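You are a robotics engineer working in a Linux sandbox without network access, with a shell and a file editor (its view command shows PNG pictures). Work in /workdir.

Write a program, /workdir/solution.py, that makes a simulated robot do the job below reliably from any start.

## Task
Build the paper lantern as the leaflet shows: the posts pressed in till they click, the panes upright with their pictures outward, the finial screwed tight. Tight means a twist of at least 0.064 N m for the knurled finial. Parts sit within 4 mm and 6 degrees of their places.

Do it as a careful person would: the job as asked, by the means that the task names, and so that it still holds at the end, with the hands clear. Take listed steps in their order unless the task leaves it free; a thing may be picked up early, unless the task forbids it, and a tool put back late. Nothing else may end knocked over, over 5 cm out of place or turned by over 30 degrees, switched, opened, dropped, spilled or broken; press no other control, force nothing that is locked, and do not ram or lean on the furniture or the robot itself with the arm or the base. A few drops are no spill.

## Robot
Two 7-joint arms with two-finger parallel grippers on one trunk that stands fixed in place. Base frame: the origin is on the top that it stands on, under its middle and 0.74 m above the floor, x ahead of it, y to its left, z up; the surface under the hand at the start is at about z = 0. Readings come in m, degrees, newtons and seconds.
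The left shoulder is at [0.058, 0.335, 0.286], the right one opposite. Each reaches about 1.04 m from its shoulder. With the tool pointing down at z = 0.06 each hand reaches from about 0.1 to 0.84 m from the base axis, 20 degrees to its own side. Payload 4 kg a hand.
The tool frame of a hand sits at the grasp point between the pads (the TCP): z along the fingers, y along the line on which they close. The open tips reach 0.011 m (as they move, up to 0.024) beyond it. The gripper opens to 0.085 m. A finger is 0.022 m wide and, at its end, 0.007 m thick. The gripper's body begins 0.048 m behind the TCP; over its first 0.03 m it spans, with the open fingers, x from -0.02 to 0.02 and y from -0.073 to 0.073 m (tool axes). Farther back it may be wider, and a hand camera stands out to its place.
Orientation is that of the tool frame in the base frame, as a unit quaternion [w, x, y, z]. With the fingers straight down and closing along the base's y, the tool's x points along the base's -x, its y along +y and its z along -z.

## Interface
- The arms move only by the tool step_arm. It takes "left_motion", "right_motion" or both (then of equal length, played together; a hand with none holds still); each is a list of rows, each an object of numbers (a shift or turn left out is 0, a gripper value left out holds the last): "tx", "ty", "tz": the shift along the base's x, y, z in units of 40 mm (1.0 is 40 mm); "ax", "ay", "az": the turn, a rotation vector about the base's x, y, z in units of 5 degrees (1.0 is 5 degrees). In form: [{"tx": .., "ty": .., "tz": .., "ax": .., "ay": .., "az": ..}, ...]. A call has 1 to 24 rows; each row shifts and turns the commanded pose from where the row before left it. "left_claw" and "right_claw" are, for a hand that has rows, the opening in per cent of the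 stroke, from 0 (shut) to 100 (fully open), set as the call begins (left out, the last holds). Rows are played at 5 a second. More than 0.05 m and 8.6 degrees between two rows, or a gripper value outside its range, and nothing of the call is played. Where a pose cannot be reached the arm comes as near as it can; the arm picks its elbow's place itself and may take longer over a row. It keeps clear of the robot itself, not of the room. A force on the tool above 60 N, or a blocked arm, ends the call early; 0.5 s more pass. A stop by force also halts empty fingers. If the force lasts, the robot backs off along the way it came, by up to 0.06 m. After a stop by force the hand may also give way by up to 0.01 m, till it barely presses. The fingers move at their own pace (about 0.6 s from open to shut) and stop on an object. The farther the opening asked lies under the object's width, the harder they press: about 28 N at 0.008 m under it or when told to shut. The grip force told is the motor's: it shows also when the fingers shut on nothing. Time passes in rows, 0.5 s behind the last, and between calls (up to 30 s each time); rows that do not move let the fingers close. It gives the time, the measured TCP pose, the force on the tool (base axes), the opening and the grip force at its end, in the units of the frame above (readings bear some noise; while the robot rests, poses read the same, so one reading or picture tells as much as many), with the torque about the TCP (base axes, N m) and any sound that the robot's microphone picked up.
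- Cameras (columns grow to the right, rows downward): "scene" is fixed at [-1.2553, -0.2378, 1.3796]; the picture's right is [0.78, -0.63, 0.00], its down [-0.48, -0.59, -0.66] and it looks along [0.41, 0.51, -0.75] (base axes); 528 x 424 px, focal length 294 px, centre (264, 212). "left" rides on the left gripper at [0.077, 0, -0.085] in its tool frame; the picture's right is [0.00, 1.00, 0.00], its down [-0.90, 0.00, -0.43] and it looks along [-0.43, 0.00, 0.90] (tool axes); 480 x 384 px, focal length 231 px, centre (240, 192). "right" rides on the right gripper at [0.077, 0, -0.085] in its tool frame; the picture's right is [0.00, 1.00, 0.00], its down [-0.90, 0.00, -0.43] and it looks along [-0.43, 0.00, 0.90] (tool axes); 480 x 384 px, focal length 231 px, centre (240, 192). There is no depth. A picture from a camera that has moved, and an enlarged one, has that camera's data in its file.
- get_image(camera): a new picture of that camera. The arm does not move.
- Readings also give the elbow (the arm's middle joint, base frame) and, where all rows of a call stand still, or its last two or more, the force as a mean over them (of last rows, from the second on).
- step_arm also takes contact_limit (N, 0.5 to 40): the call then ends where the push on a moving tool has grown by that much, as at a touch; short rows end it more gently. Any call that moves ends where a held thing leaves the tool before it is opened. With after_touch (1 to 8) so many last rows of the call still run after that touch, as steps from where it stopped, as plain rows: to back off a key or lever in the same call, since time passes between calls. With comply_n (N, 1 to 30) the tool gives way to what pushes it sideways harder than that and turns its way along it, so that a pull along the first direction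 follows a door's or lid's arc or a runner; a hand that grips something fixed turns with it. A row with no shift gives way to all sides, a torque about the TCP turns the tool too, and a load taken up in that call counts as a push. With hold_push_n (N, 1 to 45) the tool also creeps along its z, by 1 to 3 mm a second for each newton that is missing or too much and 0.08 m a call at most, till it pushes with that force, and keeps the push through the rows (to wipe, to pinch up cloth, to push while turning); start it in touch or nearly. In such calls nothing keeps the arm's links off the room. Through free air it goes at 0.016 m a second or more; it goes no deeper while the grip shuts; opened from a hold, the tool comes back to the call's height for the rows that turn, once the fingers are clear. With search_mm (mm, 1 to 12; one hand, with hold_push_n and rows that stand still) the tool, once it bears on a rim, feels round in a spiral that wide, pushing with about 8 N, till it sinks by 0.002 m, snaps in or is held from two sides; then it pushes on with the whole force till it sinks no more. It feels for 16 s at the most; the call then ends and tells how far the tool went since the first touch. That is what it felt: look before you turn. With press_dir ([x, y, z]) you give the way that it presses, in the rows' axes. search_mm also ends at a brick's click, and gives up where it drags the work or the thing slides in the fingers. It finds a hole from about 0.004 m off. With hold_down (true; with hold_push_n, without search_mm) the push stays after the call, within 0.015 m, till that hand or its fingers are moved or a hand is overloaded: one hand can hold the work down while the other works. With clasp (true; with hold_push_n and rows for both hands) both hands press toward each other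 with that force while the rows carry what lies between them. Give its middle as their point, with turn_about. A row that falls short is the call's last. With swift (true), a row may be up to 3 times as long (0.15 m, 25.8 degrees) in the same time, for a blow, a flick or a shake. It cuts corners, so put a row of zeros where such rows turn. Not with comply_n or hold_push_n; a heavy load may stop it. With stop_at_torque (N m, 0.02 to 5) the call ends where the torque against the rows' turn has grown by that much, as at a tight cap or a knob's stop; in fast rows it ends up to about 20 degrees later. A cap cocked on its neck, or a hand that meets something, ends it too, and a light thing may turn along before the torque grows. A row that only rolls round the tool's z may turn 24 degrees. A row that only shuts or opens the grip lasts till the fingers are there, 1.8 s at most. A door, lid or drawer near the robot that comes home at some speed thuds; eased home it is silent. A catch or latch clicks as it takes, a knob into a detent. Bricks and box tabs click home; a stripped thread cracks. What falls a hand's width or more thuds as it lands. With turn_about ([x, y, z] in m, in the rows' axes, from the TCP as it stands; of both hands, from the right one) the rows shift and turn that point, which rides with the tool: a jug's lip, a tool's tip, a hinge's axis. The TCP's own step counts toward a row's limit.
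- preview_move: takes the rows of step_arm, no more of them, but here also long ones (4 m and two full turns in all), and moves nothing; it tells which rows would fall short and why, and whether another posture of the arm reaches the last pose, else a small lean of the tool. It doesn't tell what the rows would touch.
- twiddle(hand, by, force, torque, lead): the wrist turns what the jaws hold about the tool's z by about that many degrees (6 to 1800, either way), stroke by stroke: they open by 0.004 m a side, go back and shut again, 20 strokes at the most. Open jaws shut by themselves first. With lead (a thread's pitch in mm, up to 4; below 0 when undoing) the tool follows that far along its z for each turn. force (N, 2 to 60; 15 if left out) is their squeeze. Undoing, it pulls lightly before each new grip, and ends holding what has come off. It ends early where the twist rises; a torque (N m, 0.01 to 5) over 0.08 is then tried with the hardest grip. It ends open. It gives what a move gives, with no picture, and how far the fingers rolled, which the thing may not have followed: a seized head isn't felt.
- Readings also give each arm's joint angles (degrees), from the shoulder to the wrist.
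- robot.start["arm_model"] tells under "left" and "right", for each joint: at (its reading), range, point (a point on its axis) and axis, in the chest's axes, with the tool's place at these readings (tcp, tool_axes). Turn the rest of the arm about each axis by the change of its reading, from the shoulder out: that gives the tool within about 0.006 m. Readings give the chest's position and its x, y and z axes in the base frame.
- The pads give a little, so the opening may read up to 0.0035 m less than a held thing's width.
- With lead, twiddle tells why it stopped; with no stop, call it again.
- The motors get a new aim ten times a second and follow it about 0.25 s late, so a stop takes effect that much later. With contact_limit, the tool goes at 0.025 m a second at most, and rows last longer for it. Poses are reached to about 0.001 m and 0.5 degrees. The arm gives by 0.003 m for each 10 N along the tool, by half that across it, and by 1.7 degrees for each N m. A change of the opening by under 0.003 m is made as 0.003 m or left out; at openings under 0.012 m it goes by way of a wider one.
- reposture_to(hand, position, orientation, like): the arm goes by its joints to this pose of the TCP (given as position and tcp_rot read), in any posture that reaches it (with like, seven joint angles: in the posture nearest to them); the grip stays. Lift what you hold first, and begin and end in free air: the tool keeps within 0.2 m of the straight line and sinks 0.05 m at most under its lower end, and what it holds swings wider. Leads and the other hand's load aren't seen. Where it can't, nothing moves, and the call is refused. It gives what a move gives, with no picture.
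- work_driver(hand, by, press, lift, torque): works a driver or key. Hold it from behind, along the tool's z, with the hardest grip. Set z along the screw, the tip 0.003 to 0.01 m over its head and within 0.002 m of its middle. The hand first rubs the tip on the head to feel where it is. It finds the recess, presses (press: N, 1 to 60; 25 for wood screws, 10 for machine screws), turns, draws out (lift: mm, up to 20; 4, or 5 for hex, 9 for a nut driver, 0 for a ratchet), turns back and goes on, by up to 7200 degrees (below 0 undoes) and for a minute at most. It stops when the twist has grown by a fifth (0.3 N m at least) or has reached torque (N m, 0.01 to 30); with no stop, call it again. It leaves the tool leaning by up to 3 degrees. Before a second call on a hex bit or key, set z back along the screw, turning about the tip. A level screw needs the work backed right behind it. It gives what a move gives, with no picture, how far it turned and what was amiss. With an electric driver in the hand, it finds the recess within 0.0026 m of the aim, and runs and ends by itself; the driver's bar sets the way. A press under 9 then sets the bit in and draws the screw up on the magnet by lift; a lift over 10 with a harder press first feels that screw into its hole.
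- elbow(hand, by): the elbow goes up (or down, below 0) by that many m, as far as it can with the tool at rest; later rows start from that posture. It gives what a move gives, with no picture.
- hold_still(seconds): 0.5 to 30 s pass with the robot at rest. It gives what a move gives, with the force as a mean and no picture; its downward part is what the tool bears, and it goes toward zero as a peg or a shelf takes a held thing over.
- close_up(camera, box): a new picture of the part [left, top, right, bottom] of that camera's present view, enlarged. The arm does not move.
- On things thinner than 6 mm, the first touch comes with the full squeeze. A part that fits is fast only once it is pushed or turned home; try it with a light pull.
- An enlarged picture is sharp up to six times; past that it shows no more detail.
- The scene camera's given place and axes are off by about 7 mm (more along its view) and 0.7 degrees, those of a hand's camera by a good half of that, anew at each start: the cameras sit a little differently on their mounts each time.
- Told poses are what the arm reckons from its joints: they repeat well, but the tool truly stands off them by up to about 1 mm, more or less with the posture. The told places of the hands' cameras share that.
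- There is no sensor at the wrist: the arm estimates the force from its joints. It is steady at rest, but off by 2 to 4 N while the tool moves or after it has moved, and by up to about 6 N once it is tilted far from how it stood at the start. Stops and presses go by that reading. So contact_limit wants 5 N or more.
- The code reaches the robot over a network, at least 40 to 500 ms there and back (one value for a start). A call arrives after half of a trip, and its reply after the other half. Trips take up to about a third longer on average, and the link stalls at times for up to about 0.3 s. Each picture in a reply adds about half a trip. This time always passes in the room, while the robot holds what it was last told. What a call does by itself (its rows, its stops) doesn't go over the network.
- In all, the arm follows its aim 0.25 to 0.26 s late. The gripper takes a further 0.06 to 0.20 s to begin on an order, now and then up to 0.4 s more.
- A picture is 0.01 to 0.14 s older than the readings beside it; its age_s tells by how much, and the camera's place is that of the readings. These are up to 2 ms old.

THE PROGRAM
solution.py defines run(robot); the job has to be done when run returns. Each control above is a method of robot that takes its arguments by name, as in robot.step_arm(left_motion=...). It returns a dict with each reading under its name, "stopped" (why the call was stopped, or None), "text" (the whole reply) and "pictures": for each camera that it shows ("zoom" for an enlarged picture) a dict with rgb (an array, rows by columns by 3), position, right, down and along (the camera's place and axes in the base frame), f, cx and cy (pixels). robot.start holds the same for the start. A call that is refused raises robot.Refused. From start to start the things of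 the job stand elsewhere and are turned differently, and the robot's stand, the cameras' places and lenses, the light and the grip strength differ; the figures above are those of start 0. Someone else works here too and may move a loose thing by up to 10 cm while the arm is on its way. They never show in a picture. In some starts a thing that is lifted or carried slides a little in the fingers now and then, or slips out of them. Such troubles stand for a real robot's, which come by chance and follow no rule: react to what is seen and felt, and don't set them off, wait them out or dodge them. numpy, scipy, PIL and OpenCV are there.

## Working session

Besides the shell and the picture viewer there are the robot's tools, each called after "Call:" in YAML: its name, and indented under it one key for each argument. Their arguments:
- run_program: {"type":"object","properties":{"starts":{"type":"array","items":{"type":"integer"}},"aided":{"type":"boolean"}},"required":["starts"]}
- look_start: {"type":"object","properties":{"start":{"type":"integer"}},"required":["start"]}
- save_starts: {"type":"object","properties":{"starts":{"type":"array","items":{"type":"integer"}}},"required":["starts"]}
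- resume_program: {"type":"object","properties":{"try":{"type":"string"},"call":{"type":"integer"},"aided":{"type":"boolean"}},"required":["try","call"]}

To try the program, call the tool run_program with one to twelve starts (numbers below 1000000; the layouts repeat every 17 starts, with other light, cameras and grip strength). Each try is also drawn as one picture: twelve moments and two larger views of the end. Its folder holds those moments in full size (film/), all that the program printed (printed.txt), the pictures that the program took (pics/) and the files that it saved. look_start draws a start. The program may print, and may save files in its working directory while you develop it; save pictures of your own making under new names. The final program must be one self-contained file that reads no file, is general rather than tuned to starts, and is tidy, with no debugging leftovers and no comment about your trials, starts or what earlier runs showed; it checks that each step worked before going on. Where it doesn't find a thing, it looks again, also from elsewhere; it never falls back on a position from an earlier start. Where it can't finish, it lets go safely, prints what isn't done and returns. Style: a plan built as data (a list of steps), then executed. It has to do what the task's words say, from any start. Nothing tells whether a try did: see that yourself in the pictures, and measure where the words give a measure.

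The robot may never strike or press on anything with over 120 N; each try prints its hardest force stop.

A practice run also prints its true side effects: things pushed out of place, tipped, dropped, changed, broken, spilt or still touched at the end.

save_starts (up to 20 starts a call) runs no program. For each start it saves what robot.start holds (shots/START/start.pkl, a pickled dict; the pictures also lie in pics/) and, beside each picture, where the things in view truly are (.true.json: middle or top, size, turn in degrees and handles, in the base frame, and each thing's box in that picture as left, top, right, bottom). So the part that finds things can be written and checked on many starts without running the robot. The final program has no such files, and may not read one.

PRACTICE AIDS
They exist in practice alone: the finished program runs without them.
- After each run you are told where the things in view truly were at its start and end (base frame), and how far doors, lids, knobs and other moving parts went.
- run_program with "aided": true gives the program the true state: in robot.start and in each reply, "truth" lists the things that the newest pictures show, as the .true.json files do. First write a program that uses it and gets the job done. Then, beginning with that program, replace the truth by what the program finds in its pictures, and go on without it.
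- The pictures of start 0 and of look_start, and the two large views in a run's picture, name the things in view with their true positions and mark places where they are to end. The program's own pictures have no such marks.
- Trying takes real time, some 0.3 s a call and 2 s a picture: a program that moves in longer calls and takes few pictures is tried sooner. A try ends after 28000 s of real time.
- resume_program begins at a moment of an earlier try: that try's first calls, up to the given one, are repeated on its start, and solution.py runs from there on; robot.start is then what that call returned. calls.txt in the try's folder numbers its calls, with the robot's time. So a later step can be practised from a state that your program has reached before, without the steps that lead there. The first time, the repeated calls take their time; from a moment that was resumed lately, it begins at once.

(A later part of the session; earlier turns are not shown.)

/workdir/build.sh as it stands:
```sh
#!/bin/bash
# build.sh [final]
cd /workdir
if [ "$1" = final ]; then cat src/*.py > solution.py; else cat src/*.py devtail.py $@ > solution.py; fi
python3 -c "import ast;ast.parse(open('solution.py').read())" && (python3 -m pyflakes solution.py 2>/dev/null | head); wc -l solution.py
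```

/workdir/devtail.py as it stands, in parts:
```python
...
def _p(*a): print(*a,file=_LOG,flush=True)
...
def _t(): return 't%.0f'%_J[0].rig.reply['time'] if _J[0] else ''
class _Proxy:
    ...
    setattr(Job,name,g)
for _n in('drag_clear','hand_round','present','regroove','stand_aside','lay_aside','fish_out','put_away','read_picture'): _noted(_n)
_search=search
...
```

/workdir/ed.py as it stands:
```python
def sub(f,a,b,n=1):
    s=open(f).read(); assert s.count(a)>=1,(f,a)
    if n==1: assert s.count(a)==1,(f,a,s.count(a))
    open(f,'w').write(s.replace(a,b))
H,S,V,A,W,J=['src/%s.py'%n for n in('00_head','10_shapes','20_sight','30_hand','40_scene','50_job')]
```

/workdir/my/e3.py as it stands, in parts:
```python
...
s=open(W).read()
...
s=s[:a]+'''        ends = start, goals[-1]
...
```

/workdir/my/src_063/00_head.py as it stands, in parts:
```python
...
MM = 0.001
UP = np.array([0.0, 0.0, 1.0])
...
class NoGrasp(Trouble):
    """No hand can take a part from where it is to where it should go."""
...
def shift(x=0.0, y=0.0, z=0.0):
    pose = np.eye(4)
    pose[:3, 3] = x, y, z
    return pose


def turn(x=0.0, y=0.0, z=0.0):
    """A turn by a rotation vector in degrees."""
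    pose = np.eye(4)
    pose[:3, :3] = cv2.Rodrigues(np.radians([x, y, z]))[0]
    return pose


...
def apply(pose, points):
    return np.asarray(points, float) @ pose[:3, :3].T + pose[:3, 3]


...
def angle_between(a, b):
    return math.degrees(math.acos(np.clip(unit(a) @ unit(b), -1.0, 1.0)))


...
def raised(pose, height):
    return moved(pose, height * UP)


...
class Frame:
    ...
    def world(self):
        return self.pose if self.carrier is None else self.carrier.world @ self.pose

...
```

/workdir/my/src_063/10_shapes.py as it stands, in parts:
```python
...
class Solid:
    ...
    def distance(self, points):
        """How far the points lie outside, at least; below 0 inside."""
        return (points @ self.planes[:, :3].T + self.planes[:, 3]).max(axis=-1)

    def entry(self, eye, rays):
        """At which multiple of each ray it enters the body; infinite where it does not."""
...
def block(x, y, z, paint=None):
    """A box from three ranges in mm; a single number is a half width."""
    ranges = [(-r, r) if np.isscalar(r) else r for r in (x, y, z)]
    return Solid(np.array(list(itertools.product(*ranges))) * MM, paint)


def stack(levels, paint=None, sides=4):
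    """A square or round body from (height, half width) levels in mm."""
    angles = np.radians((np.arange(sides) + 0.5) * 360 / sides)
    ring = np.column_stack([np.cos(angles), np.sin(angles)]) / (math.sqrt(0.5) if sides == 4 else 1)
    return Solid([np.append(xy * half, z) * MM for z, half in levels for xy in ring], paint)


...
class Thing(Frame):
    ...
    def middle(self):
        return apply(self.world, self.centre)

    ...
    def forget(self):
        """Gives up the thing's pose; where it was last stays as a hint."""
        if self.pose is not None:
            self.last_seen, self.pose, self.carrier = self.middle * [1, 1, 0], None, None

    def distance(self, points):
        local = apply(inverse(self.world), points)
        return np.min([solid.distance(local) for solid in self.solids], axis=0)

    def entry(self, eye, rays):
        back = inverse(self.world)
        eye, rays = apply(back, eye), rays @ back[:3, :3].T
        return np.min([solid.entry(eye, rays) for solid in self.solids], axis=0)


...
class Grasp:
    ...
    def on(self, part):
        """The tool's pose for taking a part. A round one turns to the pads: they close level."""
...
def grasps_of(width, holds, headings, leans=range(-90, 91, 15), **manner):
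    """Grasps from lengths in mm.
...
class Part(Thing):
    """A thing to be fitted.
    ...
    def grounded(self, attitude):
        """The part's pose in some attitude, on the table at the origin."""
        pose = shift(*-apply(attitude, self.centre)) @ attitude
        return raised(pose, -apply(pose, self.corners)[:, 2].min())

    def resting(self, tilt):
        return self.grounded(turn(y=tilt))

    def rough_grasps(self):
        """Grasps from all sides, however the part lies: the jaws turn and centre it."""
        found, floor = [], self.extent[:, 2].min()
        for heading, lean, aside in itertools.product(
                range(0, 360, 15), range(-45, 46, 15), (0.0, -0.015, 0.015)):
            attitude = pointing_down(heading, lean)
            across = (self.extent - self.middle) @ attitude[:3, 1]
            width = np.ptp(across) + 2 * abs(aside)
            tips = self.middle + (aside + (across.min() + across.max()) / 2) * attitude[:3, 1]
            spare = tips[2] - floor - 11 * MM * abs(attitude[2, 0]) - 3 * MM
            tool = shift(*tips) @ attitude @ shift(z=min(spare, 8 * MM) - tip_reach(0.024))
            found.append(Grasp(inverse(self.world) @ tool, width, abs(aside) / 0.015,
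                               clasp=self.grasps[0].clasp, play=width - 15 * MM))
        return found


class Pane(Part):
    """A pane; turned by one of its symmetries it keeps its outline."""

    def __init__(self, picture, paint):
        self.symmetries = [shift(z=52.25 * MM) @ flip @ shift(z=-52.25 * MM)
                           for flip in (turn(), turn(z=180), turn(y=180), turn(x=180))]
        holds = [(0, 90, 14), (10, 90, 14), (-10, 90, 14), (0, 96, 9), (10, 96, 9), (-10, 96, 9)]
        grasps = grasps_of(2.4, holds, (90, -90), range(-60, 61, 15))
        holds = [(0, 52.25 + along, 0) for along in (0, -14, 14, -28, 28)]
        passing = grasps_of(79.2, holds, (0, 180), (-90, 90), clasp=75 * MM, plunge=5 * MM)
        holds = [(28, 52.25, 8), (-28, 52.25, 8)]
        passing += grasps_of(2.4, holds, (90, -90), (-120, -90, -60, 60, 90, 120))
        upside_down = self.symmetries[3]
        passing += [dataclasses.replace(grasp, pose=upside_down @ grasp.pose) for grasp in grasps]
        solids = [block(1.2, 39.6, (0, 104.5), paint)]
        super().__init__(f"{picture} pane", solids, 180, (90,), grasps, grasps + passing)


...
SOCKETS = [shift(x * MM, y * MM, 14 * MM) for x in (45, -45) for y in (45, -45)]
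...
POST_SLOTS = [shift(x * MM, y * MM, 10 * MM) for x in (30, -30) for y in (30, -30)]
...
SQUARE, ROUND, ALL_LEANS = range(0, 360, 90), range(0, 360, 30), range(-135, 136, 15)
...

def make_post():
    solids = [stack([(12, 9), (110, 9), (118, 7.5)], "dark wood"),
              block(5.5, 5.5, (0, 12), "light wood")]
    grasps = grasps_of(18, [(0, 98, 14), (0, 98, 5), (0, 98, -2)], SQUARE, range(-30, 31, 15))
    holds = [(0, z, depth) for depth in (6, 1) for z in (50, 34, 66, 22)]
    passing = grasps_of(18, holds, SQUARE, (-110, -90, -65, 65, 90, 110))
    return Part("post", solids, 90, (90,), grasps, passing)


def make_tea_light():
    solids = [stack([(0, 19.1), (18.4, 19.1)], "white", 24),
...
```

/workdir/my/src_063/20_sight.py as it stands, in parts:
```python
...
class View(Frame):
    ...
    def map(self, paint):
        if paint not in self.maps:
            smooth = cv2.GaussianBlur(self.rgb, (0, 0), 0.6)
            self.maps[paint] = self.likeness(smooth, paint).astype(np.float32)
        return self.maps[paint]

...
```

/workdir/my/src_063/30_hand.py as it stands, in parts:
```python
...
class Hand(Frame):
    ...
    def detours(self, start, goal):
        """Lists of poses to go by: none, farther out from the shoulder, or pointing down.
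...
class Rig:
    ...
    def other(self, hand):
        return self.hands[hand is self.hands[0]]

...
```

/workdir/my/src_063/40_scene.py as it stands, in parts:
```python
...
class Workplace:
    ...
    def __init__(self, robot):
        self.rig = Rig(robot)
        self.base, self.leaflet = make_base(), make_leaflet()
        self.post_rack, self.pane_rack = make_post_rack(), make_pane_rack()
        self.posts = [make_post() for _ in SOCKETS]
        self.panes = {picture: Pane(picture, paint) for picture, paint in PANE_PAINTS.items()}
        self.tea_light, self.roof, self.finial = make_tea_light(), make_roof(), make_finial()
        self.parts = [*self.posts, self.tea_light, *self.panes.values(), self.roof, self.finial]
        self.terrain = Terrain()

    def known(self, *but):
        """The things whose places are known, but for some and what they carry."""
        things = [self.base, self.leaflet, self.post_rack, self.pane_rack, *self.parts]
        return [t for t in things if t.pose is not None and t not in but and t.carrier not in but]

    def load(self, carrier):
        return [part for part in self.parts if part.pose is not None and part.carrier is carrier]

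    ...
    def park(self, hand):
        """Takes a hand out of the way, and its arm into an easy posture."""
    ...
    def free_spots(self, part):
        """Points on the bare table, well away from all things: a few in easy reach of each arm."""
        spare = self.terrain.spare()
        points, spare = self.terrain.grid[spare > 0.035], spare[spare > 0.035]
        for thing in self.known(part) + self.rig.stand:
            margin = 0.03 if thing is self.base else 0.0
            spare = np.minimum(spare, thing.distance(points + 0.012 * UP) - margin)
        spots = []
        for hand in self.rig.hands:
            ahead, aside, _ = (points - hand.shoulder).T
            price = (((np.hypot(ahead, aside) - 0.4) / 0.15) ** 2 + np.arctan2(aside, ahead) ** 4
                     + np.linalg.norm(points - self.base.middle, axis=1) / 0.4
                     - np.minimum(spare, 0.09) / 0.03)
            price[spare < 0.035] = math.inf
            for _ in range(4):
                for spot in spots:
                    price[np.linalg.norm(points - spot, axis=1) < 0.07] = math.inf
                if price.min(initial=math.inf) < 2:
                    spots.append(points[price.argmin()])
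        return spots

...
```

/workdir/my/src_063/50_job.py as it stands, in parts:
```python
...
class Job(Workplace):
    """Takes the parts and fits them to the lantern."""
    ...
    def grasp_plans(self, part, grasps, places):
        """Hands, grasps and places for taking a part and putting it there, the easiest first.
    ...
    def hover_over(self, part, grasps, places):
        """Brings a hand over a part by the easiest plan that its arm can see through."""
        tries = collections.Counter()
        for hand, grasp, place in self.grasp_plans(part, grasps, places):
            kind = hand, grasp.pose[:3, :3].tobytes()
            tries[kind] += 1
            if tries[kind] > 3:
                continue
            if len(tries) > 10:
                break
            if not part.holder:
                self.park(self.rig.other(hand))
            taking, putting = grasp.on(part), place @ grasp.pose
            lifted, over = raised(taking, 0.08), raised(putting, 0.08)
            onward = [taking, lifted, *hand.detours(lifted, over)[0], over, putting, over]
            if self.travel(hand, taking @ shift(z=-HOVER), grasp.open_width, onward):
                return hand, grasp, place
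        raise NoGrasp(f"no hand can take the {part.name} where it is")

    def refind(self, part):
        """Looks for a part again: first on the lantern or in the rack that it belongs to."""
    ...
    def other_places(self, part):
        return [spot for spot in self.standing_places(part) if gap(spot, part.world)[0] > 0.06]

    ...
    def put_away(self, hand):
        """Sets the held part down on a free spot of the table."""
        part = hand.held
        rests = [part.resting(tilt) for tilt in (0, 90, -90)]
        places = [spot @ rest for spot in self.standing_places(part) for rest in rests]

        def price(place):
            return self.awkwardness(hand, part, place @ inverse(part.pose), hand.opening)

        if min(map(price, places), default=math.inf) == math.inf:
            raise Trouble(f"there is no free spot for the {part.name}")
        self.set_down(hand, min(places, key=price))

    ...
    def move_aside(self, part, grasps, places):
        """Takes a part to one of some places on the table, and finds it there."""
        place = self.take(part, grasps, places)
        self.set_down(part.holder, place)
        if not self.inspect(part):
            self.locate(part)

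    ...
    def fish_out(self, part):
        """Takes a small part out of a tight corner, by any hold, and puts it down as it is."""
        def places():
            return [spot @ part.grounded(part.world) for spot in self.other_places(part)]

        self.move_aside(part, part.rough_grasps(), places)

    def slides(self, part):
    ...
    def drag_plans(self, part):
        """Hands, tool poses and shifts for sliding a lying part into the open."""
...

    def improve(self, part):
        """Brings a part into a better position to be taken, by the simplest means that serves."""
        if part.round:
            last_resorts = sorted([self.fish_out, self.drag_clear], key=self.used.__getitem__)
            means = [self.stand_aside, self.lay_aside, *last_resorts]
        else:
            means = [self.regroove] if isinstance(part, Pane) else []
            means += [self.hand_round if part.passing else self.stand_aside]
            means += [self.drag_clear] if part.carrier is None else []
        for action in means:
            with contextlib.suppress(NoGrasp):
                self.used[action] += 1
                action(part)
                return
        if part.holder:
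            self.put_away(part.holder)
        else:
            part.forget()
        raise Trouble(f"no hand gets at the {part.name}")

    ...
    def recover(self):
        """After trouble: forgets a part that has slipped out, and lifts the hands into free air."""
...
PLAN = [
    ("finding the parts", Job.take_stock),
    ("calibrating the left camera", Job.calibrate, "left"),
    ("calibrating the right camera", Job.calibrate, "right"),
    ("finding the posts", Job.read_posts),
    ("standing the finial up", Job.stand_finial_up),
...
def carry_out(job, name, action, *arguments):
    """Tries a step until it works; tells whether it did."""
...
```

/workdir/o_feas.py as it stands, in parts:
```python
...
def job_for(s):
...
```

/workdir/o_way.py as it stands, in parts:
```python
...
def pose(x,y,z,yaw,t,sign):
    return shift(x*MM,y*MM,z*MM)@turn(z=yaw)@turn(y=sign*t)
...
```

```bash
cd /workdir && cat > mk_resume.py <<'EOF'
# mk_resume.py N_SEATED X Y [steps] : harness that takes stock anew, with N posts seated and the next one lost near X,Y
import pickle,sys
st=pickle.load(open('runs/060_start1042/state_06.pkl','rb'))
n,x,y=int(sys.argv[1]),float(sys.argv[2]),float(sys.argv[3]); steps=int(sys.argv[4]) if len(sys.argv)>4 else 1
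open('my/x_resume.py','w').write('''

def run(robot):
    pics={h:robot.get_image(camera=h)['pictures'][h] for h in('left','right')}
    class R:
        Refused=robot.Refused
        start={**robot.start,'arm_model':%r,'pictures':pics}
        def __getattr__(s,k): return getattr(robot,k)
    job=Job(_Proxy(R())); _J[0]=job; n=%d
    try:
        job.recover()
        for step in PLAN[:3]: carry_out(job,*step)
        for i in range(n): job.posts[i].pose,job.posts[i].carrier=SOCKETS[i],job.base
        post=job.posts[n]; post.pose,post.carrier=shift(%r,%r,.1),None; post.forget()
        for step in PLAN[3:4]+PLAN[5+n:5+n+%d]:
            if not carry_out(job,*step): print('failed',step[0]); break
    finally: _p('END',_t()); _pk.dump(_TR,open('truth.pkl','wb'))
ATTEMPTS=3
'''%(st['start']['arm_model'],n,x,y,steps))
EOF
python3 mk_resume.py 1 0.36 -0.28 && ./build.sh my/x_resume.py
```

```text
2882 solution.py
```

Call:
resume_program:
  try: "063_start1052"
  call: 187
  aided: true

```text
start 1052: the program ran to its end; ended at 730 s after 547 calls; force stops 0; side effects: none; picture: runs/064_start1052/film.png
truly, at the start (base frame, m): battery tea light middle [0.39, -0.076, 0.019], turned 7.0 degrees; star pane middle [0.244, 0.033, 0.058], turned -122.0 degrees; tree pane middle [0.119, -0.025, 0.058], turned -122.0 degrees; moon pane middle [0.181, 0.073, 0.058], turned -122.0 degrees; house pane middle [0.187, -0.068, 0.058], turned -122.0 degrees; lantern roof middle [0.43, -0.446, 0.029], turned -89.0 degrees; grooved post middle [0.258, -0.369, 0.069], turned -110.0 degrees; grooved post middle [0.314, -0.39, 0.069], turned -110.0 degrees; grooved post middle [0.237, -0.425, 0.069], turned -110.0 degrees; grooved post middle [0.293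, -0.446, 0.069], turned -110.0 degrees; knurled finial middle [0.284, -0.596, 0.012], turned -95.0 degrees; leaflet middle [0.604, -0.22, 0.133], turned -90.0 degrees; post rack middle [0.275, -0.408, 0.011], turned -110.0 degrees; folded pink t-shirt middle [0.539, 0.135, 0.031], turned 91.0 degrees; folded pink t-shirt middle [0.54, 0.144, 0.01], turned 89.0 degrees; lantern base middle [0.3, -0.2, 0.013], turned -90.0 degrees
truly, at the end (base frame, m): battery tea light middle [0.39, -0.076, 0.019], turned 7.0 degrees; star pane middle [0.244, 0.033, 0.058], turned -122.0 degrees; tree pane middle [0.119, -0.025, 0.058], turned -122.0 degrees; moon pane middle [0.181, 0.073, 0.058], turned -122.0 degrees; house pane middle [0.187, -0.068, 0.058], turned -122.0 degrees; lantern roof middle [0.43, -0.446, 0.029], turned -89.0 degrees; grooved post middle [0.345, -0.245, 0.073], turned 90.0 degrees; grooved post middle [0.314, -0.39, 0.069], turned -110.0 degrees; grooved post middle [0.345, -0.155, 0.073], turned -90.0 degrees; grooved post middle [0.293, -0.446, 0.069], turned -110.0 degrees; knurled finial middle [0.34, 0.231, 0.016], turned -98.0 degrees; lantern base middle [0.3, -0.2, 0.013], turned -90.0 degrees; post rack middle [0.275, -0.408, 0.011], turned -110.0 degrees; leaflet middle [0.604, -0.22, 0.133], turned -90.0 degrees; pane rack middle [0.182, 0.004, 0.011], turned -122.0 degrees; folded pink t-shirt middle [0.539, 0.135, 0.031], turned 91.0 degrees
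pressing in post 2: no hand gets at the post
```

```bash
cd /workdir && L=runs/064_start1052/log.txt; sed -n '/STEP pressing/,$p' $L | grep -v "#[0-9]* t\|   fit\|search" | cut -c1-170 | awk '/preview/{k=$0; sub(/^ *#[0-9]* /,"",k); gsub(/[0-9.]+/,"N",k); c[k]++; if(c[k]>3) next} /  grasp/{g++; if(g%20>4) next} {print}' | head -60
```

```text
STEP pressing in post 2 t407 call 86
      #90 preview: left : row 2, 3, 4, 5, 6, 7, 8 (row 2: joint 4 at its end; short by 0.003 m and 7.0 degrees; another posture o
      #91 preview: left : row 1, 2, 3, 4, 5, 6, 7, 8, 9 (row 1: joint 4 at its end; short by 0.021 m and 0.0 degrees; another pos
      #92 preview: left : row 2, 3, 4, 5, 6, 7, 8, 9, 10 (row 2: joint 4 at its end; short by 0.014 m and 19.0 degrees; another p
      #93 preview: left : row 1, 2, 3, 4, 5, 6, 7, 8, 9, 10 (row 1: joint 4 at its end; short by 0.021 m and 0.0 degrees; another
      #94 preview: left : row 2, 3, 4, 5, 6, 7, 8, 9, 10 (row 2: joint 4 at its end; short by 0.033 m and 26.0 degrees; another p
      #95 preview: left : row 1, 2, 3, 4, 5, 6, 7, 8, 9, 10 (row 1: joint 4 at its end; short by 0.021 m and 0.0 degrees; another
      #96 preview: left : row 3, 4, 5, 6, 7, 8, 9 (row 3: joint 4 at its end; short by 0.003 m and 15.0 degrees; another posture 
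      #97 preview: left : row 3, 4, 5, 6, 7, 8 (row 3: joint 4 at its end; short by 0.01 m and 40.0 degrees; another posture of t
      #98 preview: left : row 2, 3, 4, 5, 6, 7, 8, 9 (row 2: joint 4 at its end; short by 0.011 m and 17.0 degrees; another postu
      #99 preview: left : row 1, 2, 3, 4, 5, 6, 7, 8, 9, 10 (row 1: joint 4 at its end; short by 0.021 m and 0.0 degrees; another
      #100 preview: left : row 2, 3, 4, 5, 6, 7, 8, 9, 10 (row 2: joint 4 at its end; short by 0.03 m and 26.0 degrees; another po
      #102 preview: left : row 4, 5, 6, 7, 8 (row 4: joint 4, 6 at its end; short by 0.032 m and 43.0 degrees; another posture of 
      #103 preview: left : row 3, 4, 5, 6, 7, 8 (row 3: joint 4, 5, 6 at its end; short by 0.011 m and 15.0 degrees; another postu
      #104 preview: left : row 2, 3, 4, 5, 6, 7, 8, 9 (row 2: joint 4 at its end; short by 0.011 m and 15.0 degrees; another postu
      #106 preview: left : row 2, 3, 4, 5, 6, 7, 8, 9 (row 2: joint 4 at its end; short by 0.029 m and 24.0 degrees; another postu
   track024 t439 post 0.95 (325.9 -301.7 7.7|y117.7 t90.4) [ 378. -274.    7.] r0.22 views 2 call 123 cpu1.8 true [([0.377, -0.273, 0.009], 90)]
   track025 t455 post 0.90 (324.9 -301.3 9.2|y-157.6 t89.5) [ 377. -274.   10.] r0.10 views 3 call 134 cpu3.1 true [([0.377, -0.273, 0.009], 90)]
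   TROUBLE t455 no hand can take the post where it is
  > hand_round post t455
   TROUBLE t455 no hand can take the post where it is
  > drag_clear post t455
   track026 t487 post 0.94 (340.9 -296.9 7.5|y-77.8 t90.4) [ 393. -269.    7.] r0.22 views 2 call 152 cpu1.7 true [([0.392, -0.269, 0.009], 90)]
   track027 t505 post 0.91 (340.5 -297.1 9.0|y-58.1 t89.9) [ 393. -270.    9.] r0.10 views 3 call 164 cpu3.0 true [([0.392, -0.269, 0.009], 90)]
   TROUBLE t505 no hand can take the post where it is
  > hand_round post t505
   grasp post right pick (398.7 -265.9 27.2|y27.7 t178.2) strain 0.74 place (398.7 -265.9 127.2|y27.7 t178.2) strain 0.00 cpu0.2
   home_in [0.5 0.2 0.2] -> [0.5 0.2 0.2] ang 0.19
  > present right t522
   grasp post left pick (421.0 43.0 327.4|y91.8 t146.6) strain 0.00 place (345.8 -238.4 137.1|y-89.9 t165.0) strain 0.00 cpu0.6
      #186 preview: left : row 7, 8, 9, 10, 11, 12 (row 7: the arm would meet the other arm; short by 0.019 m and 10.0 degrees; no
      #187 preview: left : row 9, 10, 11, 12, 13, 14 (row 9: the arm would meet the other arm; short by 0.019 m and 10.0 degrees; 
      #188 preview: left : row 7, 8, 9, 10, 11, 12 (row 7: the arm would meet the other arm; short by 0.019 m and 10.0 degrees; no
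      #189 preview: left : row 9, 10, 11, 12, 13, 14 (row 9: the arm would meet the other arm; short by 0.019 m and 10.0 degrees; 
      #190 preview: left : row 9, 10, 11, 12, 13, 14 (row 9: the arm would meet the other arm; short by 0.019 m and 10.0 degrees; 
      #191 preview: left : row 11, 12, 13, 14, 15, 16 (row 11: the arm would meet the other arm; short by 0.019 m and 10.0 degrees
      #193 preview: left : row 11, 12, 13, 14, 15, 16 (row 11: the arm would meet the other arm; short by 0.019 m and 10.0 degrees
      #194 preview: left : row 8, 9, 10, 11, 12, 13 (row 8: the arm would meet the other arm; short by 0.019 m and 10.0 degrees; n
      #195 preview: left : row 10, 11, 12, 13, 14, 15 (row 10: the arm would meet the other arm; short by 0.019 m and 10.0 degrees
   grasp post left pick (421.0 34.2 314.1|y91.8 t146.6) strain 0.00 place (345.8 -242.6 121.7|y-89.9 t165.0) strain 0.00 cpu1.1
      #196 preview: left : row 7, 8, 9, 10, 11, 12 (row 7: the arm would meet the other arm; short by 0.024 m and 13.0 degrees; no
      #197 preview: left : row 8, 9, 10, 11, 12, 13 (row 8: the arm would meet the other arm; short by 0.024 m and 13.0 degrees; n
      #198 preview: left : row 7, 8, 9, 10, 11, 12 (row 7: the arm would meet the other arm; short by 0.024 m and 13.0 degrees; an
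      #199 preview: left : row 8, 9, 10, 11, 12, 13 (row 8: the arm would meet the other arm; short by 0.024 m and 13.0 degrees; n
   grasp post left pick (421.0 43.0 327.4|y-88.2 t146.6) strain 0.00 place (339.1 -245.2 137.1|y-179.9 t165.0) strain 0.00 cpu1.6
      #206 preview: left : row 9, 10, 11, 12, 13 (row 9: the arm would meet the other arm; short by 0.024 m and 7.0 degrees; anoth
      #207 preview: left : row 11, 12, 13, 14, 15 (row 11: the arm would meet the other arm; short by 0.024 m and 7.0 degrees; ano
      #208 preview: left : row 10, 11, 12, 13, 14 (row 10: the arm would meet the other arm; short by 0.024 m and 7.0 degrees; ano
      #209 preview: left : row 12, 13, 14, 15, 16 (row 12: the arm would meet the other arm; short by 0.024 m and 7.0 degrees; ano
      #226 preview: left : row 9, 10, 11, 12 (row 9: the arm would meet the other arm; short by 0.073 m and 21.0 degrees; no clear
      #227 preview: left : row 10, 11, 12, 13 (row 10: the arm would meet the other arm; short by 0.073 m and 21.0 degrees; no cle
      #228 preview: left : row 9, 10, 11, 12 (row 9: the arm would meet the other arm; short by 0.073 m and 21.0 degrees; no clear
      #229 preview: left : row 10, 11, 12, 13 (row 10: the arm would meet the other arm; short by 0.073 m and 21.0 degrees; no cle
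      #230 preview: left : row 10, 11, 12, 13 (row 10: the arm would meet the other arm; short by 0.073 m and 21.0 degrees; no cle
      #234 preview: left : row 9, 10, 11, 12 (row 9: the arm would meet the other arm; short by 0.073 m and 21.0 degrees; no clear
      #236 preview: left : row 10, 11, 12, 13, 14, 15 (row 10: the arm would meet the other arm; short by 0.02 m and 11.0 degrees;
      #237 preview: left : row 12, 13, 14, 15, 16, 17 (row 12: the arm would meet the other arm; short by 0.02 m and 11.0 degrees;
      #238 preview: left : row 11, 12, 13, 14, 15, 16 (row 11: the arm would meet the other arm; short by 0.02 m and 11.0 degrees;
      #246 preview: left : row 9, 10, 11, 12, 13 (row 9: the arm would meet the other arm; short by 0.03 m and 8.0 degrees; anothe
      #247 preview: left : row 10, 11, 12, 13, 14 (row 10: the arm would meet the other arm; short by 0.03 m and 8.0 degrees; anot
```

```bash
cd /workdir && cat o_feas.py; L=runs/064_start1052/log.txt; grep "^      #8[0-9] t\|^      #7[5-9] t\|#10[5-9] t" $L | cut -c1-200; sed -n '/STEP pressing/,$p' $L | grep "  > \|TROUBLE\|meas\|END" | tail -12 | cut -c1-200; grep "  grasp" $L | tail -2
```

```text
# offline: which parts have a grasp plan in which layout
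import glob,pickle,sys,numpy as np,json
exec(''.join(open(f).read() for f in sorted(glob.glob('src/*.py'))))
def truth(s):
    T={}
    def add(t):
        k=(t['name'],)
        for u in T.get(t['name'],[]):
            if np.linalg.norm(np.subtract(u['centre'],t['centre']))<.01: return
        T.setdefault(t['name'],[]).append(t)
    for d in glob.glob('shots/*'):
        if int(d.split('/')[1])%17==s:
            for f in glob.glob(d+'/pics/*.true.json'):
                for t in json.load(open(f))['things']: add(t)
    for f in glob.glob('runs/*_start*/truth.pkl'):
        if int(f.split('start')[1].split('/')[0])%17==s:
            for name,h in pickle.load(open(f,'rb')).items():
                if h and min(h)<30 and (name not in T or 'post'in name):
                    for n in h:
                        if n<30:
                            for t in h[n]: add(t)
    return T
class Fake:
    class Refused(Exception): pass
    def __init__(s,start): s.start=start
def job_for(s):
    job=Job(Fake(pickle.load(open('shots/%d/start.pkl'%s,'rb')))); T=truth(s)
    def P(t,off=0): return shift(*t['centre'][:2])@turn(z=t['yaw']+off)
    job.base.pose=P(T['lantern base'][0],90)
    job.leaflet.pose=P(min(T['leaflet'],key=lambda t:abs(t['centre'][1])),90)
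    for name,thing,off in(('pane rack',job.pane_rack,90),('post rack',job.post_rack,0),('lantern roof',job.roof,0),('battery tea light',job.tea_light,0)):
        if name in T: thing.pose=P(T[name][0],off)
    for parts,rack,slots in job.racks():
        if rack.pose is None:
            ts=[t for k in T for t in T[k] if (k.endswith(' pane') if rack is job.pane_rack else k=='grooved post')]
            if len(ts)==4: rack.pose=shift(*np.mean([t['centre'][:2] for t in ts],0))@turn(z=ts[0]['yaw']+(90 if rack is job.pane_rack else 0))
            else: print('no',rack.name); continue
        for p,sl in zip(parts,slots): p.pose,p.carrier=sl,rack
    return job,T
if __name__=='__main__':
  for s in map(int,sys.argv[1:] or range(17)):
    job,T=job_for(s); out=[]
    def best(part,place,turns):
        r=next(job.grasp_plans(part,part.grasps,[job.base.world@place@turn(z=a) for a in turns]),None); r=r and (r[0],r[1].pose,r[2])
        return '----' if r is None else '%s%02d%s'%(r[0].name[0],angle_between((part.world@r[1])[:3,2],-UP),'^' if max(r[0].strain(part.world@r[1]),r[0].strain(r[2]@r[1]))>.75 else ' ')
    for i,p in enumerate(job.posts):
        if p.pose is not None: out.append(best(p,SOCKETS[i],SQUARE)); p.pose,p.carrier=SOCKETS[i],job.base
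    print(s,'posts',*out,'tea',job.tea_light.pose is not None and best(job.tea_light,TEA_LIGHT_PLACE,ROUND),'roof',best(job.roof,ROOF_PLACE,SQUARE))
    for p in job.panes.values():
        if p.pose is None: continue
        slot=p.pose; row=[]
        for a in(0,180):
            p.pose=slot@turn(z=a); row+=[best(p,pl,(0,)) for pl in PANE_PLACES.values()]
        print('    ',(p.world[:2,3]*1000).round(),*row)
      #85 t407.2 step l n2 {'left_claw': 100.0} P[682.6, 70.9, 211.2] F[2.0, 0.9, 2.7] w85.2/0 J16,49,-21,53,23,70,145 
      #88 t409.2 step l n2 {'left_claw': 100.0} P[688.2, 69.2, 211.7] F[3.6, -0.1, 1.3] w85.2/0 J17,50,-21,51,23,71,145 
      #109 t415.2 step l n2 {'left_claw': 100.0} P[688.2, 69.3, 211.7] F[3.5, 0.0, 1.4] w85.2/0 J17,50,-21,52,23,71,145 
  > hand_round post t505
  > present right t522
   TROUBLE t534 no hand can take the post where it is
  > hand_round post t534
   TROUBLE t534 no hand can take the post where it is
  > put_away right t534
   TROUBLE t621 no hand gets at the post
   TROUBLE t623 no hand can take the post where it is
  > hand_round post t623
  > present left t649
   meas041 t718 post 0.85 (343.9 -242.4 41.7|y-90.2 t1.3) 0.00/0.81/0.63/0.85/0.63/0.63 inhand [-0.1, 0.6, -2.7] [0.2, 1.2, 0.2] base (300.4 -199.8 1.0|y0.1 t0.1) views 2
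END t730
   grasp post left pick (362.2 14.5 27.0|y-30.0 t180.0) strain 0.15 place (362.2 14.5 127.0|y-30.0 t180.0) strain 0.00 cpu0.1
   grasp post right pick (420.0 -39.6 329.5|y91.5 t150.3) strain 0.00 place (345.8 -238.4 137.1|y90.1 t165.0) strain 0.00 cpu0.7
```

```bash
cd /workdir && cat > o_mcp.py <<'EOF'
import sys; sys.argv,args=sys.argv[:1],sys.argv[1:]
from o_feas import *
import time,os,collections
from multiprocessing import Pool
def setup(i):
    rng=np.random.default_rng(i); job,T=job_for(i%17); n=int(rng.integers(4))
    if job.post_rack.pose is None: return
    for j in range(n): job.posts[j].pose,job.posts[j].carrier=SOCKETS[j],job.base
    order=rng.permutation(4)
    for j in range(n,4): job.posts[j].pose=POST_SLOTS[order[j]]
    f=job.posts[n]; a=f.middle; b=(job.base.pose@SOCKETS[n])[:3,3]; f.carrier=None; f.pose=None
    others=job.known()+job.rig.stand
    dots=np.vstack([s.dots(5*MM) for s in f.solids])-f.centre
    def floor(pts):
        sky=np.array([*pts[:,:2].mean(0),100.]); d=np.min([np.minimum(t.entry(sky,pts*[1,1,0]-sky),1) for t in others],axis=0); return 100*(1-d)
    for _ in range(200):
        u=np.clip(rng.uniform(-.3,1.3),0,1); yaw=rng.uniform(0,360)
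        c=(a+u*(b-a))*[1,1,0]+apply(turn(z=yaw),[rng.uniform(.02,.065),0,0])+rng.normal(0,.012,3)*[1,1,0]
        best=None
        for pitch in range(-24,25,2):
            R=turn(z=yaw)@turn(y=90+pitch); pts=apply(R,dots)+c; z=(floor(pts)-pts[:,2]).max()
            if best is None or z<best[0]-1e-4: best=z,R
        if best[0]<.04:
            f.pose=shift(*c+best[0]*UP)@best[1]@shift(*-f.centre); return job,f,n
def ok(job,f,grasps,places=None): return next(job.grasp_plans(f,grasps,places or [raised(f.world,.1)]),None) is not None
def one(i):
    r=setup(i)
    if not r: return
    job,f,n=r; places=[job.base.pose@SOCKETS[n]@turn(z=a) for a in SQUARE]
    near=min(job.known(f)+job.rig.stand,key=lambda o:o.distance(f.extent).min())
    info='%d:L%d n%d %s %.0f z%.0f t%.0f'%(i,i%17,n,near.name,near.distance(f.extent).min()*1000,f.middle[2]*1000,angle_between(f.world[:3,2],UP))
    t0=time.time()
    if ok(job,f,f.grasps,places): k='direct'
    elif ok(job,f,f.passing): k='passing'
    elif hasattr(f,'fishing') and ok(job,f,f.fishing): k='rough'
    else: k='drag' if next(job.drag_plans(f),None) else 'none'
    return k,info,time.time()-t0
if __name__=='__main__':
    with Pool(2) as p: R=[r for r in p.map(one,range(int(args[0])),1) if r]
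    print(collections.Counter(r[0] for r in R),'max cpu %.1f'%max(r[2] for r in R))
    for k in('drag','none'): print(k,[r[1] for r in R if r[0]==k])
EOF
export OMP_NUM_THREADS=1; time timeout 560 python3 o_mcp.py 136
```

```text
Counter({'passing': 119, 'drag': 13, 'direct': 2, 'none': 2}) max cpu 2.0
drag ['1:L1 n1 post rack 0 z31 t90', '16:L16 n2 post rack 4 z23 t104', '21:L4 n1 post rack 1 z18 t100', '37:L3 n0 post rack 2 z22 t104', '44:L10 n2 base 15 z9 t90', '62:L11 n1 post rack 0 z31 t90', '64:L13 n2 post rack 0 z31 t90', '87:L2 n2 post rack 0 z31 t90', '98:L13 n1 post rack 0 z31 t90', '100:L15 n3 post rack 7 z9 t90', '106:L4 n2 post rack 0 z31 t90', '113:L11 n1 post rack 0 z31 t90', '124:L5 n3 base 6 z9 t90']
none ['57:L6 n0 post rack 13 z28 t110', '97:L12 n0 roof 11 z9 t90']
real	0m42.512s
user	1m22.294s
sys	0m0.597s
```

```bash
cd /workdir && cat > o_mcp2.py <<'EOF'
from o_mcp import *
def one2(i):
    r=setup(i)
    if not r: return
    job,f,n=r; places=[job.base.pose@SOCKETS[n]@turn(z=a) for a in SQUARE]
    near=min(job.known(f)+job.rig.stand,key=lambda o:o.distance(f.extent).min())
    info='%d:L%d n%d %s %.0f z%.0f t%.0f'%(i,i%17,n,near.name,near.distance(f.extent).min()*1000,f.middle[2]*1000,angle_between(f.world[:3,2],UP))
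    if ok(job,f,f.passing): return 'passing',info,''
    H=[(0,98,14),(0,98,5),(0,98,-2)]
    S={}
    S['fit45']=ok(job,f,grasps_of(18,H,SQUARE,(-45,-30,30,45)),places)
    S['fit60']=ok(job,f,grasps_of(18,H,SQUARE,(-60,60)),places)
    S['pass+']=ok(job,f,grasps_of(18,[(0,z,d) for d in(6,1) for z in(50,34,66,22)],SQUARE,(-135,-45,45,135)))
    S['end']=ok(job,f,grasps_of(18,[(0,z,d) for d in(6,1) for z in(82,96,108)],SQUARE,(-135,-110,-90,-65,-45,45,65,90,110,135)))
    S['side']=ok(job,f,grasps_of(18,[(0,z,d) for d in(5,1) for z in(22,42,62,82,104)],[h+s for h in SQUARE for s in(-20,20)],(-120,-90,-60,60,90,120)))
    for p in job.posts[n+1:]: p.pose=None
    S['swap']=ok(job,f,f.passing)
    S['swap+end']=ok(job,f,grasps_of(18,[(0,z,d) for d in(6,1) for z in(82,96,108)],SQUARE,(-135,-110,-90,-65,-45,45,65,90,110,135)))
    return 'hard',info,' '.join(k for k in S if S[k])
with Pool(2) as p: R=[r for r in p.map(one2,range(int(args[0])),1) if r]
print(collections.Counter(r[0] for r in R))
for r in R:
    if r[0]=='hard': print(r[1],'|',r[2])
EOF
export OMP_NUM_THREADS=1; time timeout 570 python3 o_mcp2.py 408
```

```text
Counter({'passing': 372, 'hard': 36})
1:L1 n1 post rack 0 z31 t90 | fit45 end swap swap+end
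16:L16 n2 post rack 4 z23 t104 | 
21:L4 n1 post rack 1 z18 t100 | pass+ end swap+end
37:L3 n0 post rack 2 z22 t104 | 
44:L10 n2 base 15 z9 t90 | end swap+end
57:L6 n0 post rack 13 z28 t110 | end swap swap+end
62:L11 n1 post rack 0 z31 t90 | swap swap+end
64:L13 n2 post rack 0 z31 t90 | fit45 end swap swap+end
87:L2 n2 post rack 0 z31 t90 | end swap swap+end
97:L12 n0 roof 11 z9 t90 | fit60 end swap+end
98:L13 n1 post rack 0 z31 t90 | swap swap+end
100:L15 n3 post rack 7 z9 t90 | end swap+end
106:L4 n2 post rack 0 z31 t90 | end swap swap+end
113:L11 n1 post rack 0 z31 t90 | swap swap+end
124:L5 n3 base 6 z9 t90 | end swap+end
138:L2 n2 base 2 z9 t90 | end swap+end
152:L16 n2 post rack 0 z31 t90 | swap
153:L0 n2 base 2 z21 t102 | end swap+end
203:L16 n1 post rack 0 z31 t90 | fit45 end swap swap+end
208:L4 n3 post rack 2 z22 t104 | pass+ end swap+end
211:L7 n0 post rack 0 z31 t90 | swap swap+end
213:L9 n0 roof 14 z9 t90 | swap
227:L6 n1 post rack 11 z27 t108 | swap
234:L13 n1 post rack 0 z31 t90 | swap
270:L15 n2 base -0 z35 t90 | end swap+end
278:L6 n2 post rack 0 z31 t90 | pass+ end swap swap+end
279:L7 n2 post rack 0 z31 t90 | fit45 end swap swap+end
286:L14 n1 post rack 0 z31 t90 | end swap swap+end
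320:L14 n1 post rack 13 z28 t110 | end swap+end
321:L15 n1 base 10 z9 t90 | end swap+end
332:L9 n1 post rack 0 z31 t90 | fit45 end swap swap+end
341:L1 n3 roof 3 z9 t90 | end swap+end
349:L9 n3 roof 17 z9 t90 | 
364:L7 n2 post rack 0 z31 t90 | swap swap+end
367:L10 n2 post rack 17 z9 t90 | end swap+end
388:L14 n1 post rack 0 z31 t90 | pass+ swap swap+end
real	2m5.760s
user	4m7.678s
sys	0m1.421s
```

```bash
cd /workdir && sed -n 1,60p src/10_shapes.py; sed -n 100,151p src/00_head.py
```

```text
# ---------------------------------------------------------------- shapes

class Solid:
    """A convex body. Its paint names the colour that lies within its outline."""

    def __init__(self, corners, paint=None):
        hull = ConvexHull(corners)
        self.corners, self.paint = hull.points[hull.vertices], paint
        self.planes = np.unique(hull.equations.round(7), axis=0)
        face, corner = np.nonzero(hull.neighbors > np.arange(len(hull.neighbors))[:, None])
        self.ends = hull.points[hull.simplices[face[:, None], (corner[:, None] + [1, 2]) % 3]]
        self.faces = hull.equations[np.stack([face, hull.neighbors[face, corner]], axis=1)]

    def distance(self, points):
        """How far the points lie outside, at least; below 0 inside."""
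        return (points @ self.planes[:, :3].T + self.planes[:, 3]).max(axis=-1)

    def entry(self, eye, rays):
        """At which multiple of each ray it enters the body; infinite where it does not."""
        height = self.planes[:, :3] @ eye + self.planes[:, 3]
        slope = rays @ self.planes[:, :3].T
        crossing = -height / np.where(np.abs(slope) < 1e-9, 1e-9, slope)
        falling = slope <= -1e-9
        near = np.where(falling, crossing, -np.inf).max(axis=-1)
        far = np.where(falling, np.inf, crossing).min(axis=-1)
        return np.where((near < far) & (near > 0), near, np.inf)

    def dots(self, spacing):
        """Points along all its edges."""
        lengths = np.linalg.norm(self.ends[:, 1] - self.ends[:, 0], axis=1)
        between = [np.linspace(*ends, math.ceil(length / spacing) + 1)[1:-1]
                   for ends, length in zip(self.ends, lengths)]
        return np.vstack([self.corners] + between)

    def outline(self, eye):
        """The edges that bound the body as seen from the eye."""
        facing = self.faces[..., :3] @ eye + self.faces[..., 3] > 0
        return self.ends[facing[:, 0] != facing[:, 1]]


def block(x, y, z, paint=None):
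    """A box from three ranges in mm; a single number is a half width."""
    ranges = [(-r, r) if np.isscalar(r) else r for r in (x, y, z)]
    return Solid(np.array(list(itertools.product(*ranges))) * MM, paint)


def stack(levels, paint=None, sides=4):
    """A square or round body from (height, half width) levels in mm."""
    angles = np.radians((np.arange(sides) + 0.5) * 360 / sides)
    ring = np.column_stack([np.cos(angles), np.sin(angles)]) / (math.sqrt(0.5) if sides == 4 else 1)
    return Solid([np.append(xy * half, z) * MM for z, half in levels for xy in ring], paint)


def disc(height, radius):
    """A round, flat mark."""
    return stack([(height, radius), (height + 0.05, radius)], sides=24)


def placed(solid, pose):
    return Solid(apply(pose, solid.corners), solid.paint)
def gap(a, b):
    """Distance and angle between two poses."""
    offset, spin = difference(a, b)
    return np.linalg.norm(offset), np.linalg.norm(spin)


def pointing_down(heading, lean=0.0):
    """Tool axes with the camera looking toward heading; lean turns its view downward."""
    return turn(z=heading) @ turn(y=180.0 + lean)


def plumb(pose):
    """A tool pose turned in place to point straight down."""
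    return shift(*pose[:3, 3]) @ pointing_down(azimuth(pose[:3, 1]) - 90)


class Frame:
    """A pose that may ride on another frame."""

    def __init__(self, pose=None, carrier=None):
        self.pose, self.carrier = pose, carrier

    @property
    def world(self):
        return self.pose if self.carrier is None else self.carrier.world @ self.pose

    def attach(self, carrier):
        """Changes the carrier and stays in place."""
        self.pose = self.world if carrier is None else inverse(carrier.world) @ self.world
        self.carrier = carrier


def best_outcome(frames, starts, trial):
    """Runs a trial from several poses of the first frame; keeps and gives the best outcome."""
    def put(poses):
        for frame, pose in zip(frames, poses):
            frame.pose = pose

    before, outcomes = [frame.pose for frame in frames[1:]], []
    for start in starts:
        put([start, *before])
        outcomes.append((trial(), [frame.pose for frame in frames]))
    outcome, poses = max(outcomes, key=lambda pair: pair[0])
    put(poses)
    return outcome


def slid(pose):
    """A pose, and those a little up and down its own axis."""
    return [pose @ shift(z=slide * MM) for slide in (0, -12, 12)]
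```

```bash
cd /workdir && cat > e.py <<'EOF'
from ed import *
sub(S,'''    def rough_grasps(self):
        """Grasps from all sides, however the part lies: the jaws turn and centre it."""
''','''    def laid_down(self):
        """Its pose on the table at the origin that differs least from how it lies now."""
        return self.grounded(self.world)

    def rough_grasps(self):
        """Grasps from all sides, however the part lies: the jaws turn and centre it."""
''')
sub(S,'''class Pane(Part):
''','''class Post(Part):
    """A grooved post on its peg; all four are alike."""

    def __init__(self):
        solids = [stack([(12, 9), (110, 9), (118, 7.5)], "dark wood"),
                  block(5.5, 5.5, (0, 12), "light wood")]
        grasps = grasps_of(18, [(0, 98, 14), (0, 98, 5), (0, 98, -2)], SQUARE, range(-30, 31, 15))
        passing = self.side_grasps((50, 34, 66, 22), (65, 90, 110))
        super().__init__("post", solids, 90, (90,), grasps, passing)

    @staticmethod
    def side_grasps(heights, leans):
        holds = [(0, z, depth) for depth in (6, 1) for z in heights]
        return grasps_of(18, holds, SQUARE, [sign * lean for sign in (-1, 1) for lean in leans])

    def laid_down(self):
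        rests = [self.rests[0] @ turn(z=angle) for angle in SQUARE]
        return max(rests, key=lambda rest: rest[2, :3] @ self.world[2, :3])

    def rough_grasps(self):
        return self.side_grasps((82, 96, 108, 22), (45, 65, 90, 110, 135))


class Pane(Part):
''')
sub(S,'''def make_post():
    solids = [stack([(12, 9), (110, 9), (118, 7.5)], "dark wood"),
              block(5.5, 5.5, (0, 12), "light wood")]
    grasps = grasps_of(18, [(0, 98, 14), (0, 98, 5), (0, 98, -2)], SQUARE, range(-30, 31, 15))
    holds = [(0, z, depth) for depth in (6, 1) for z in (50, 34, 66, 22)]
    passing = grasps_of(18, holds, SQUARE, (-110, -90, -65, 65, 90, 110))
    return Part("post", solids, 90, (90,), grasps, passing)


''','')
sub(W,'[make_post() for _ in SOCKETS]','[Post() for _ in SOCKETS]')
sub(W,'''        spare = self.terrain.spare()
        points, spare = self.terrain.grid[spare > 0.035], spare[spare > 0.035]
''','''        spare, least = self.terrain.spare(), max(part.radius, 0.035)
        points, spare = self.terrain.grid[spare > least], spare[spare > least]
''')
sub(W,'price[spare < 0.035] = math.inf','price[spare < least] = math.inf')
sub(J,'''            if not part.holder:
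                self.park(self.rig.other(hand))
            taking, putting = grasp.on(part), place @ grasp.pose
            lifted, over = raised(taking, 0.08), raised(putting, 0.08)
            onward = [taking, lifted, *hand.detours(lifted, over)[0], over, putting, over]
''','''            taking, putting = grasp.on(part), place @ grasp.pose
            onward = [taking]
            # The way on can only be tried out while the other arm is not in it.
            if not part.holder:
                self.park(self.rig.other(hand))
                lifted, over = raised(taking, 0.08), raised(putting, 0.08)
                onward += [lifted, *hand.detours(lifted, over)[0], over, putting, over]
''')
sub(J,'''        rests = [part.resting(tilt) for tilt in (0, 90, -90)]
''','''        rolls = range(0, 180, max(part.period, 90))
        rests = [part.resting(tilt) @ turn(z=roll) for tilt in (0, 90, -90) for roll in rolls]
''')
sub(J,'''        """Takes a small part out of a tight corner, by any hold, and puts it down as it is."""
        def places():
            return [spot @ part.grounded(part.world) for spot in self.other_places(part)]

        self.move_aside(part, part.rough_grasps(), places)
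''','''        """Takes a part out of a tight corner, by any hold, and puts it down in the open."""
        def places():
            return [spot @ part.laid_down() for spot in self.other_places(part)]

        self.move_aside(part, part.rough_grasps(), places)

    def leave_for_last(self, post):
        """Swaps a post that has fallen by the rack for one in it; those are what hems it in."""
        standing = self.load(self.post_rack)
        gaps = [thing.distance(post.extent).min() for thing in (self.post_rack, self.base)]
        if not standing or gaps[0] > gaps[1]:
            raise NoGrasp("no post in the rack is in the way")
        last = standing[-1]
        post.pose, post.carrier, last.pose, last.carrier = last.pose, last.carrier, post.pose, None
        post.askew, last.askew = False, post.askew
''')
sub(J,'''    def improve(self, part):
        """Brings a part into a better position to be taken, by the simplest means that serves."""
        if part.round:
            last_resorts = sorted([self.fish_out, self.drag_clear], key=self.used.__getitem__)
            means = [self.stand_aside, self.lay_aside, *last_resorts]
        else:
            means = [self.regroove] if isinstance(part, Pane) else []
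            means += [self.hand_round if part.passing else self.stand_aside]
            means += [self.drag_clear] if part.carrier is None else []
        for action in means:
            with contextlib.suppress(NoGrasp):
                self.used[action] += 1
''','''    def means_for(self, part):
        """The ways to bring a part into a better position to be taken, the simplest first."""
        last_resorts = sorted([self.fish_out, self.drag_clear], key=lambda a: self.used[a, part])
        if part.round:
            return [self.stand_aside, self.lay_aside, *last_resorts]
        if isinstance(part, Post):
            means, if_loose = [self.hand_round], [self.leave_for_last, *last_resorts]
        elif isinstance(part, Pane):
            means, if_loose = [self.regroove, self.hand_round], [self.drag_clear]
        else:
            means, if_loose = [self.stand_aside], [self.drag_clear]
        return means + if_loose if part.carrier is None else means

    def improve(self, part):
        """Makes a part easier to take, by the first means that serves."""
        for action in self.means_for(part):
            with contextlib.suppress(NoGrasp):
                self.used[action, part] += 1
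''')
sub('devtail.py',"'fish_out',","'fish_out','leave_for_last',")
sub('o_mcp.py',"elif hasattr(f,'fishing') and ok(job,f,f.fishing): k='rough'","elif n<3 and near is not job.base and job.post_rack.distance(f.extent).min()<job.base.distance(f.extent).min() and ok(nopost(job,n),f,f.passing): k='swap'\n    elif ok(job,f,f.rough_grasps()): k='rough'")
sub('o_mcp.py',"def one(i):","def nopost(job,n):\n    for p in job.posts[n+1:]: p.pose=None\n    return job\ndef one(i):")
EOF
PYTHONPATH=. python3 e.py && ./build.sh && export OMP_NUM_THREADS=1 && time timeout 560 python3 o_mcp.py 680
```

```text
2901 solution.py
Counter({'passing': 606, 'swap': 31, 'rough': 21, 'direct': 17, 'drag': 5}) max cpu 2.3
drag ['16:L16 n2 post rack 4 z23 t104', '213:L9 n0 roof 14 z9 t90', '349:L9 n3 roof 17 z9 t90', '548:L4 n1 base 7 z9 t90', '628:L16 n0 post rack 13 z28 t110']
none []
real	3m9.666s
user	6m12.903s
sys	0m2.390s
```

```bash
cd /workdir && python3 mk_resume.py 1 0.16 -0.34 3 && ./build.sh my/x_resume.py
```

```text
2919 solution.py
```

Call:
resume_program:
  try: "063_start1053"
  call: 166
  aided: true

```text
start 1053: the program ran to its end; ended at 821 s after 429 calls; force stops 0; side effects: none; picture: runs/065_start1053/film.png
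truly, at the start (base frame, m): battery tea light middle [0.46, 0.009, 0.019], turned 78.0 degrees; star pane middle [0.261, 0.261, 0.058], turned -87.0 degrees; tree pane middle [0.194, 0.141, 0.058], turned -87.0 degrees; moon pane middle [0.187, 0.257, 0.058], turned -87.0 degrees; house pane middle [0.274, 0.146, 0.058], turned -87.0 degrees; lantern roof middle [0.385, -0.231, 0.029], turned -109.0 degrees; grooved post middle [0.158, -0.34, 0.069], turned -58.0 degrees; grooved post middle [0.209, -0.308, 0.069], turned -58.0 degrees; grooved post middle [0.19, -0.39, 0.069], turned -58.0 degrees; leaflet middle [0.604, -0.07, 0.133], turned -90.0 degrees; lantern base middle [0.3, -0.05, 0.013], turned -90.0 degrees; folded pink t-shirt middle [0.539, 0.285, 0.031], turned 91.0 degrees; folded pink t-shirt middle [0.54, 0.294, 0.01], turned 89.0 degrees; pane rack middle [0.227, 0.201, 0.011], turned -87.0 degrees; teal pen cap middle [0.501, -0.724, 0.036], turned 90.0 degrees; brass ring middle [0.56, -0.724, 0.016], turned 90.0 degrees
truly, at the end (base frame, m): battery tea light middle [0.46, 0.009, 0.019], turned 78.0 degrees; star pane middle [0.261, 0.261, 0.058], turned -87.0 degrees; tree pane middle [0.194, 0.141, 0.058], turned -87.0 degrees; moon pane middle [0.187, 0.257, 0.058], turned -87.0 degrees; house pane middle [0.274, 0.146, 0.058], turned -87.0 degrees; lantern roof middle [0.338, -0.204, 0.029], turned -111.0 degrees; grooved post middle [0.345, -0.005, 0.073], turned -90.0 degrees; grooved post middle [0.255, -0.005, 0.073], turned -1.0 degrees; grooved post middle [0.255, -0.095, 0.073], turned -180.0 degrees; grooved post middle [0.345, -0.095, 0.073], turned 180.0 degrees; lantern base middle [0.3, -0.05, 0.013], turned -90.0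 degrees; pane rack middle [0.227, 0.201, 0.011], turned -87.0 degrees; leaflet middle [0.604, -0.07, 0.133], turned -90.0 degrees; post rack middle [0.198, -0.44, 0.011], turned -56.0 degrees
pressing in post 2: the post has left the fingers
pressing in post 2: the post is not seen in its place
```

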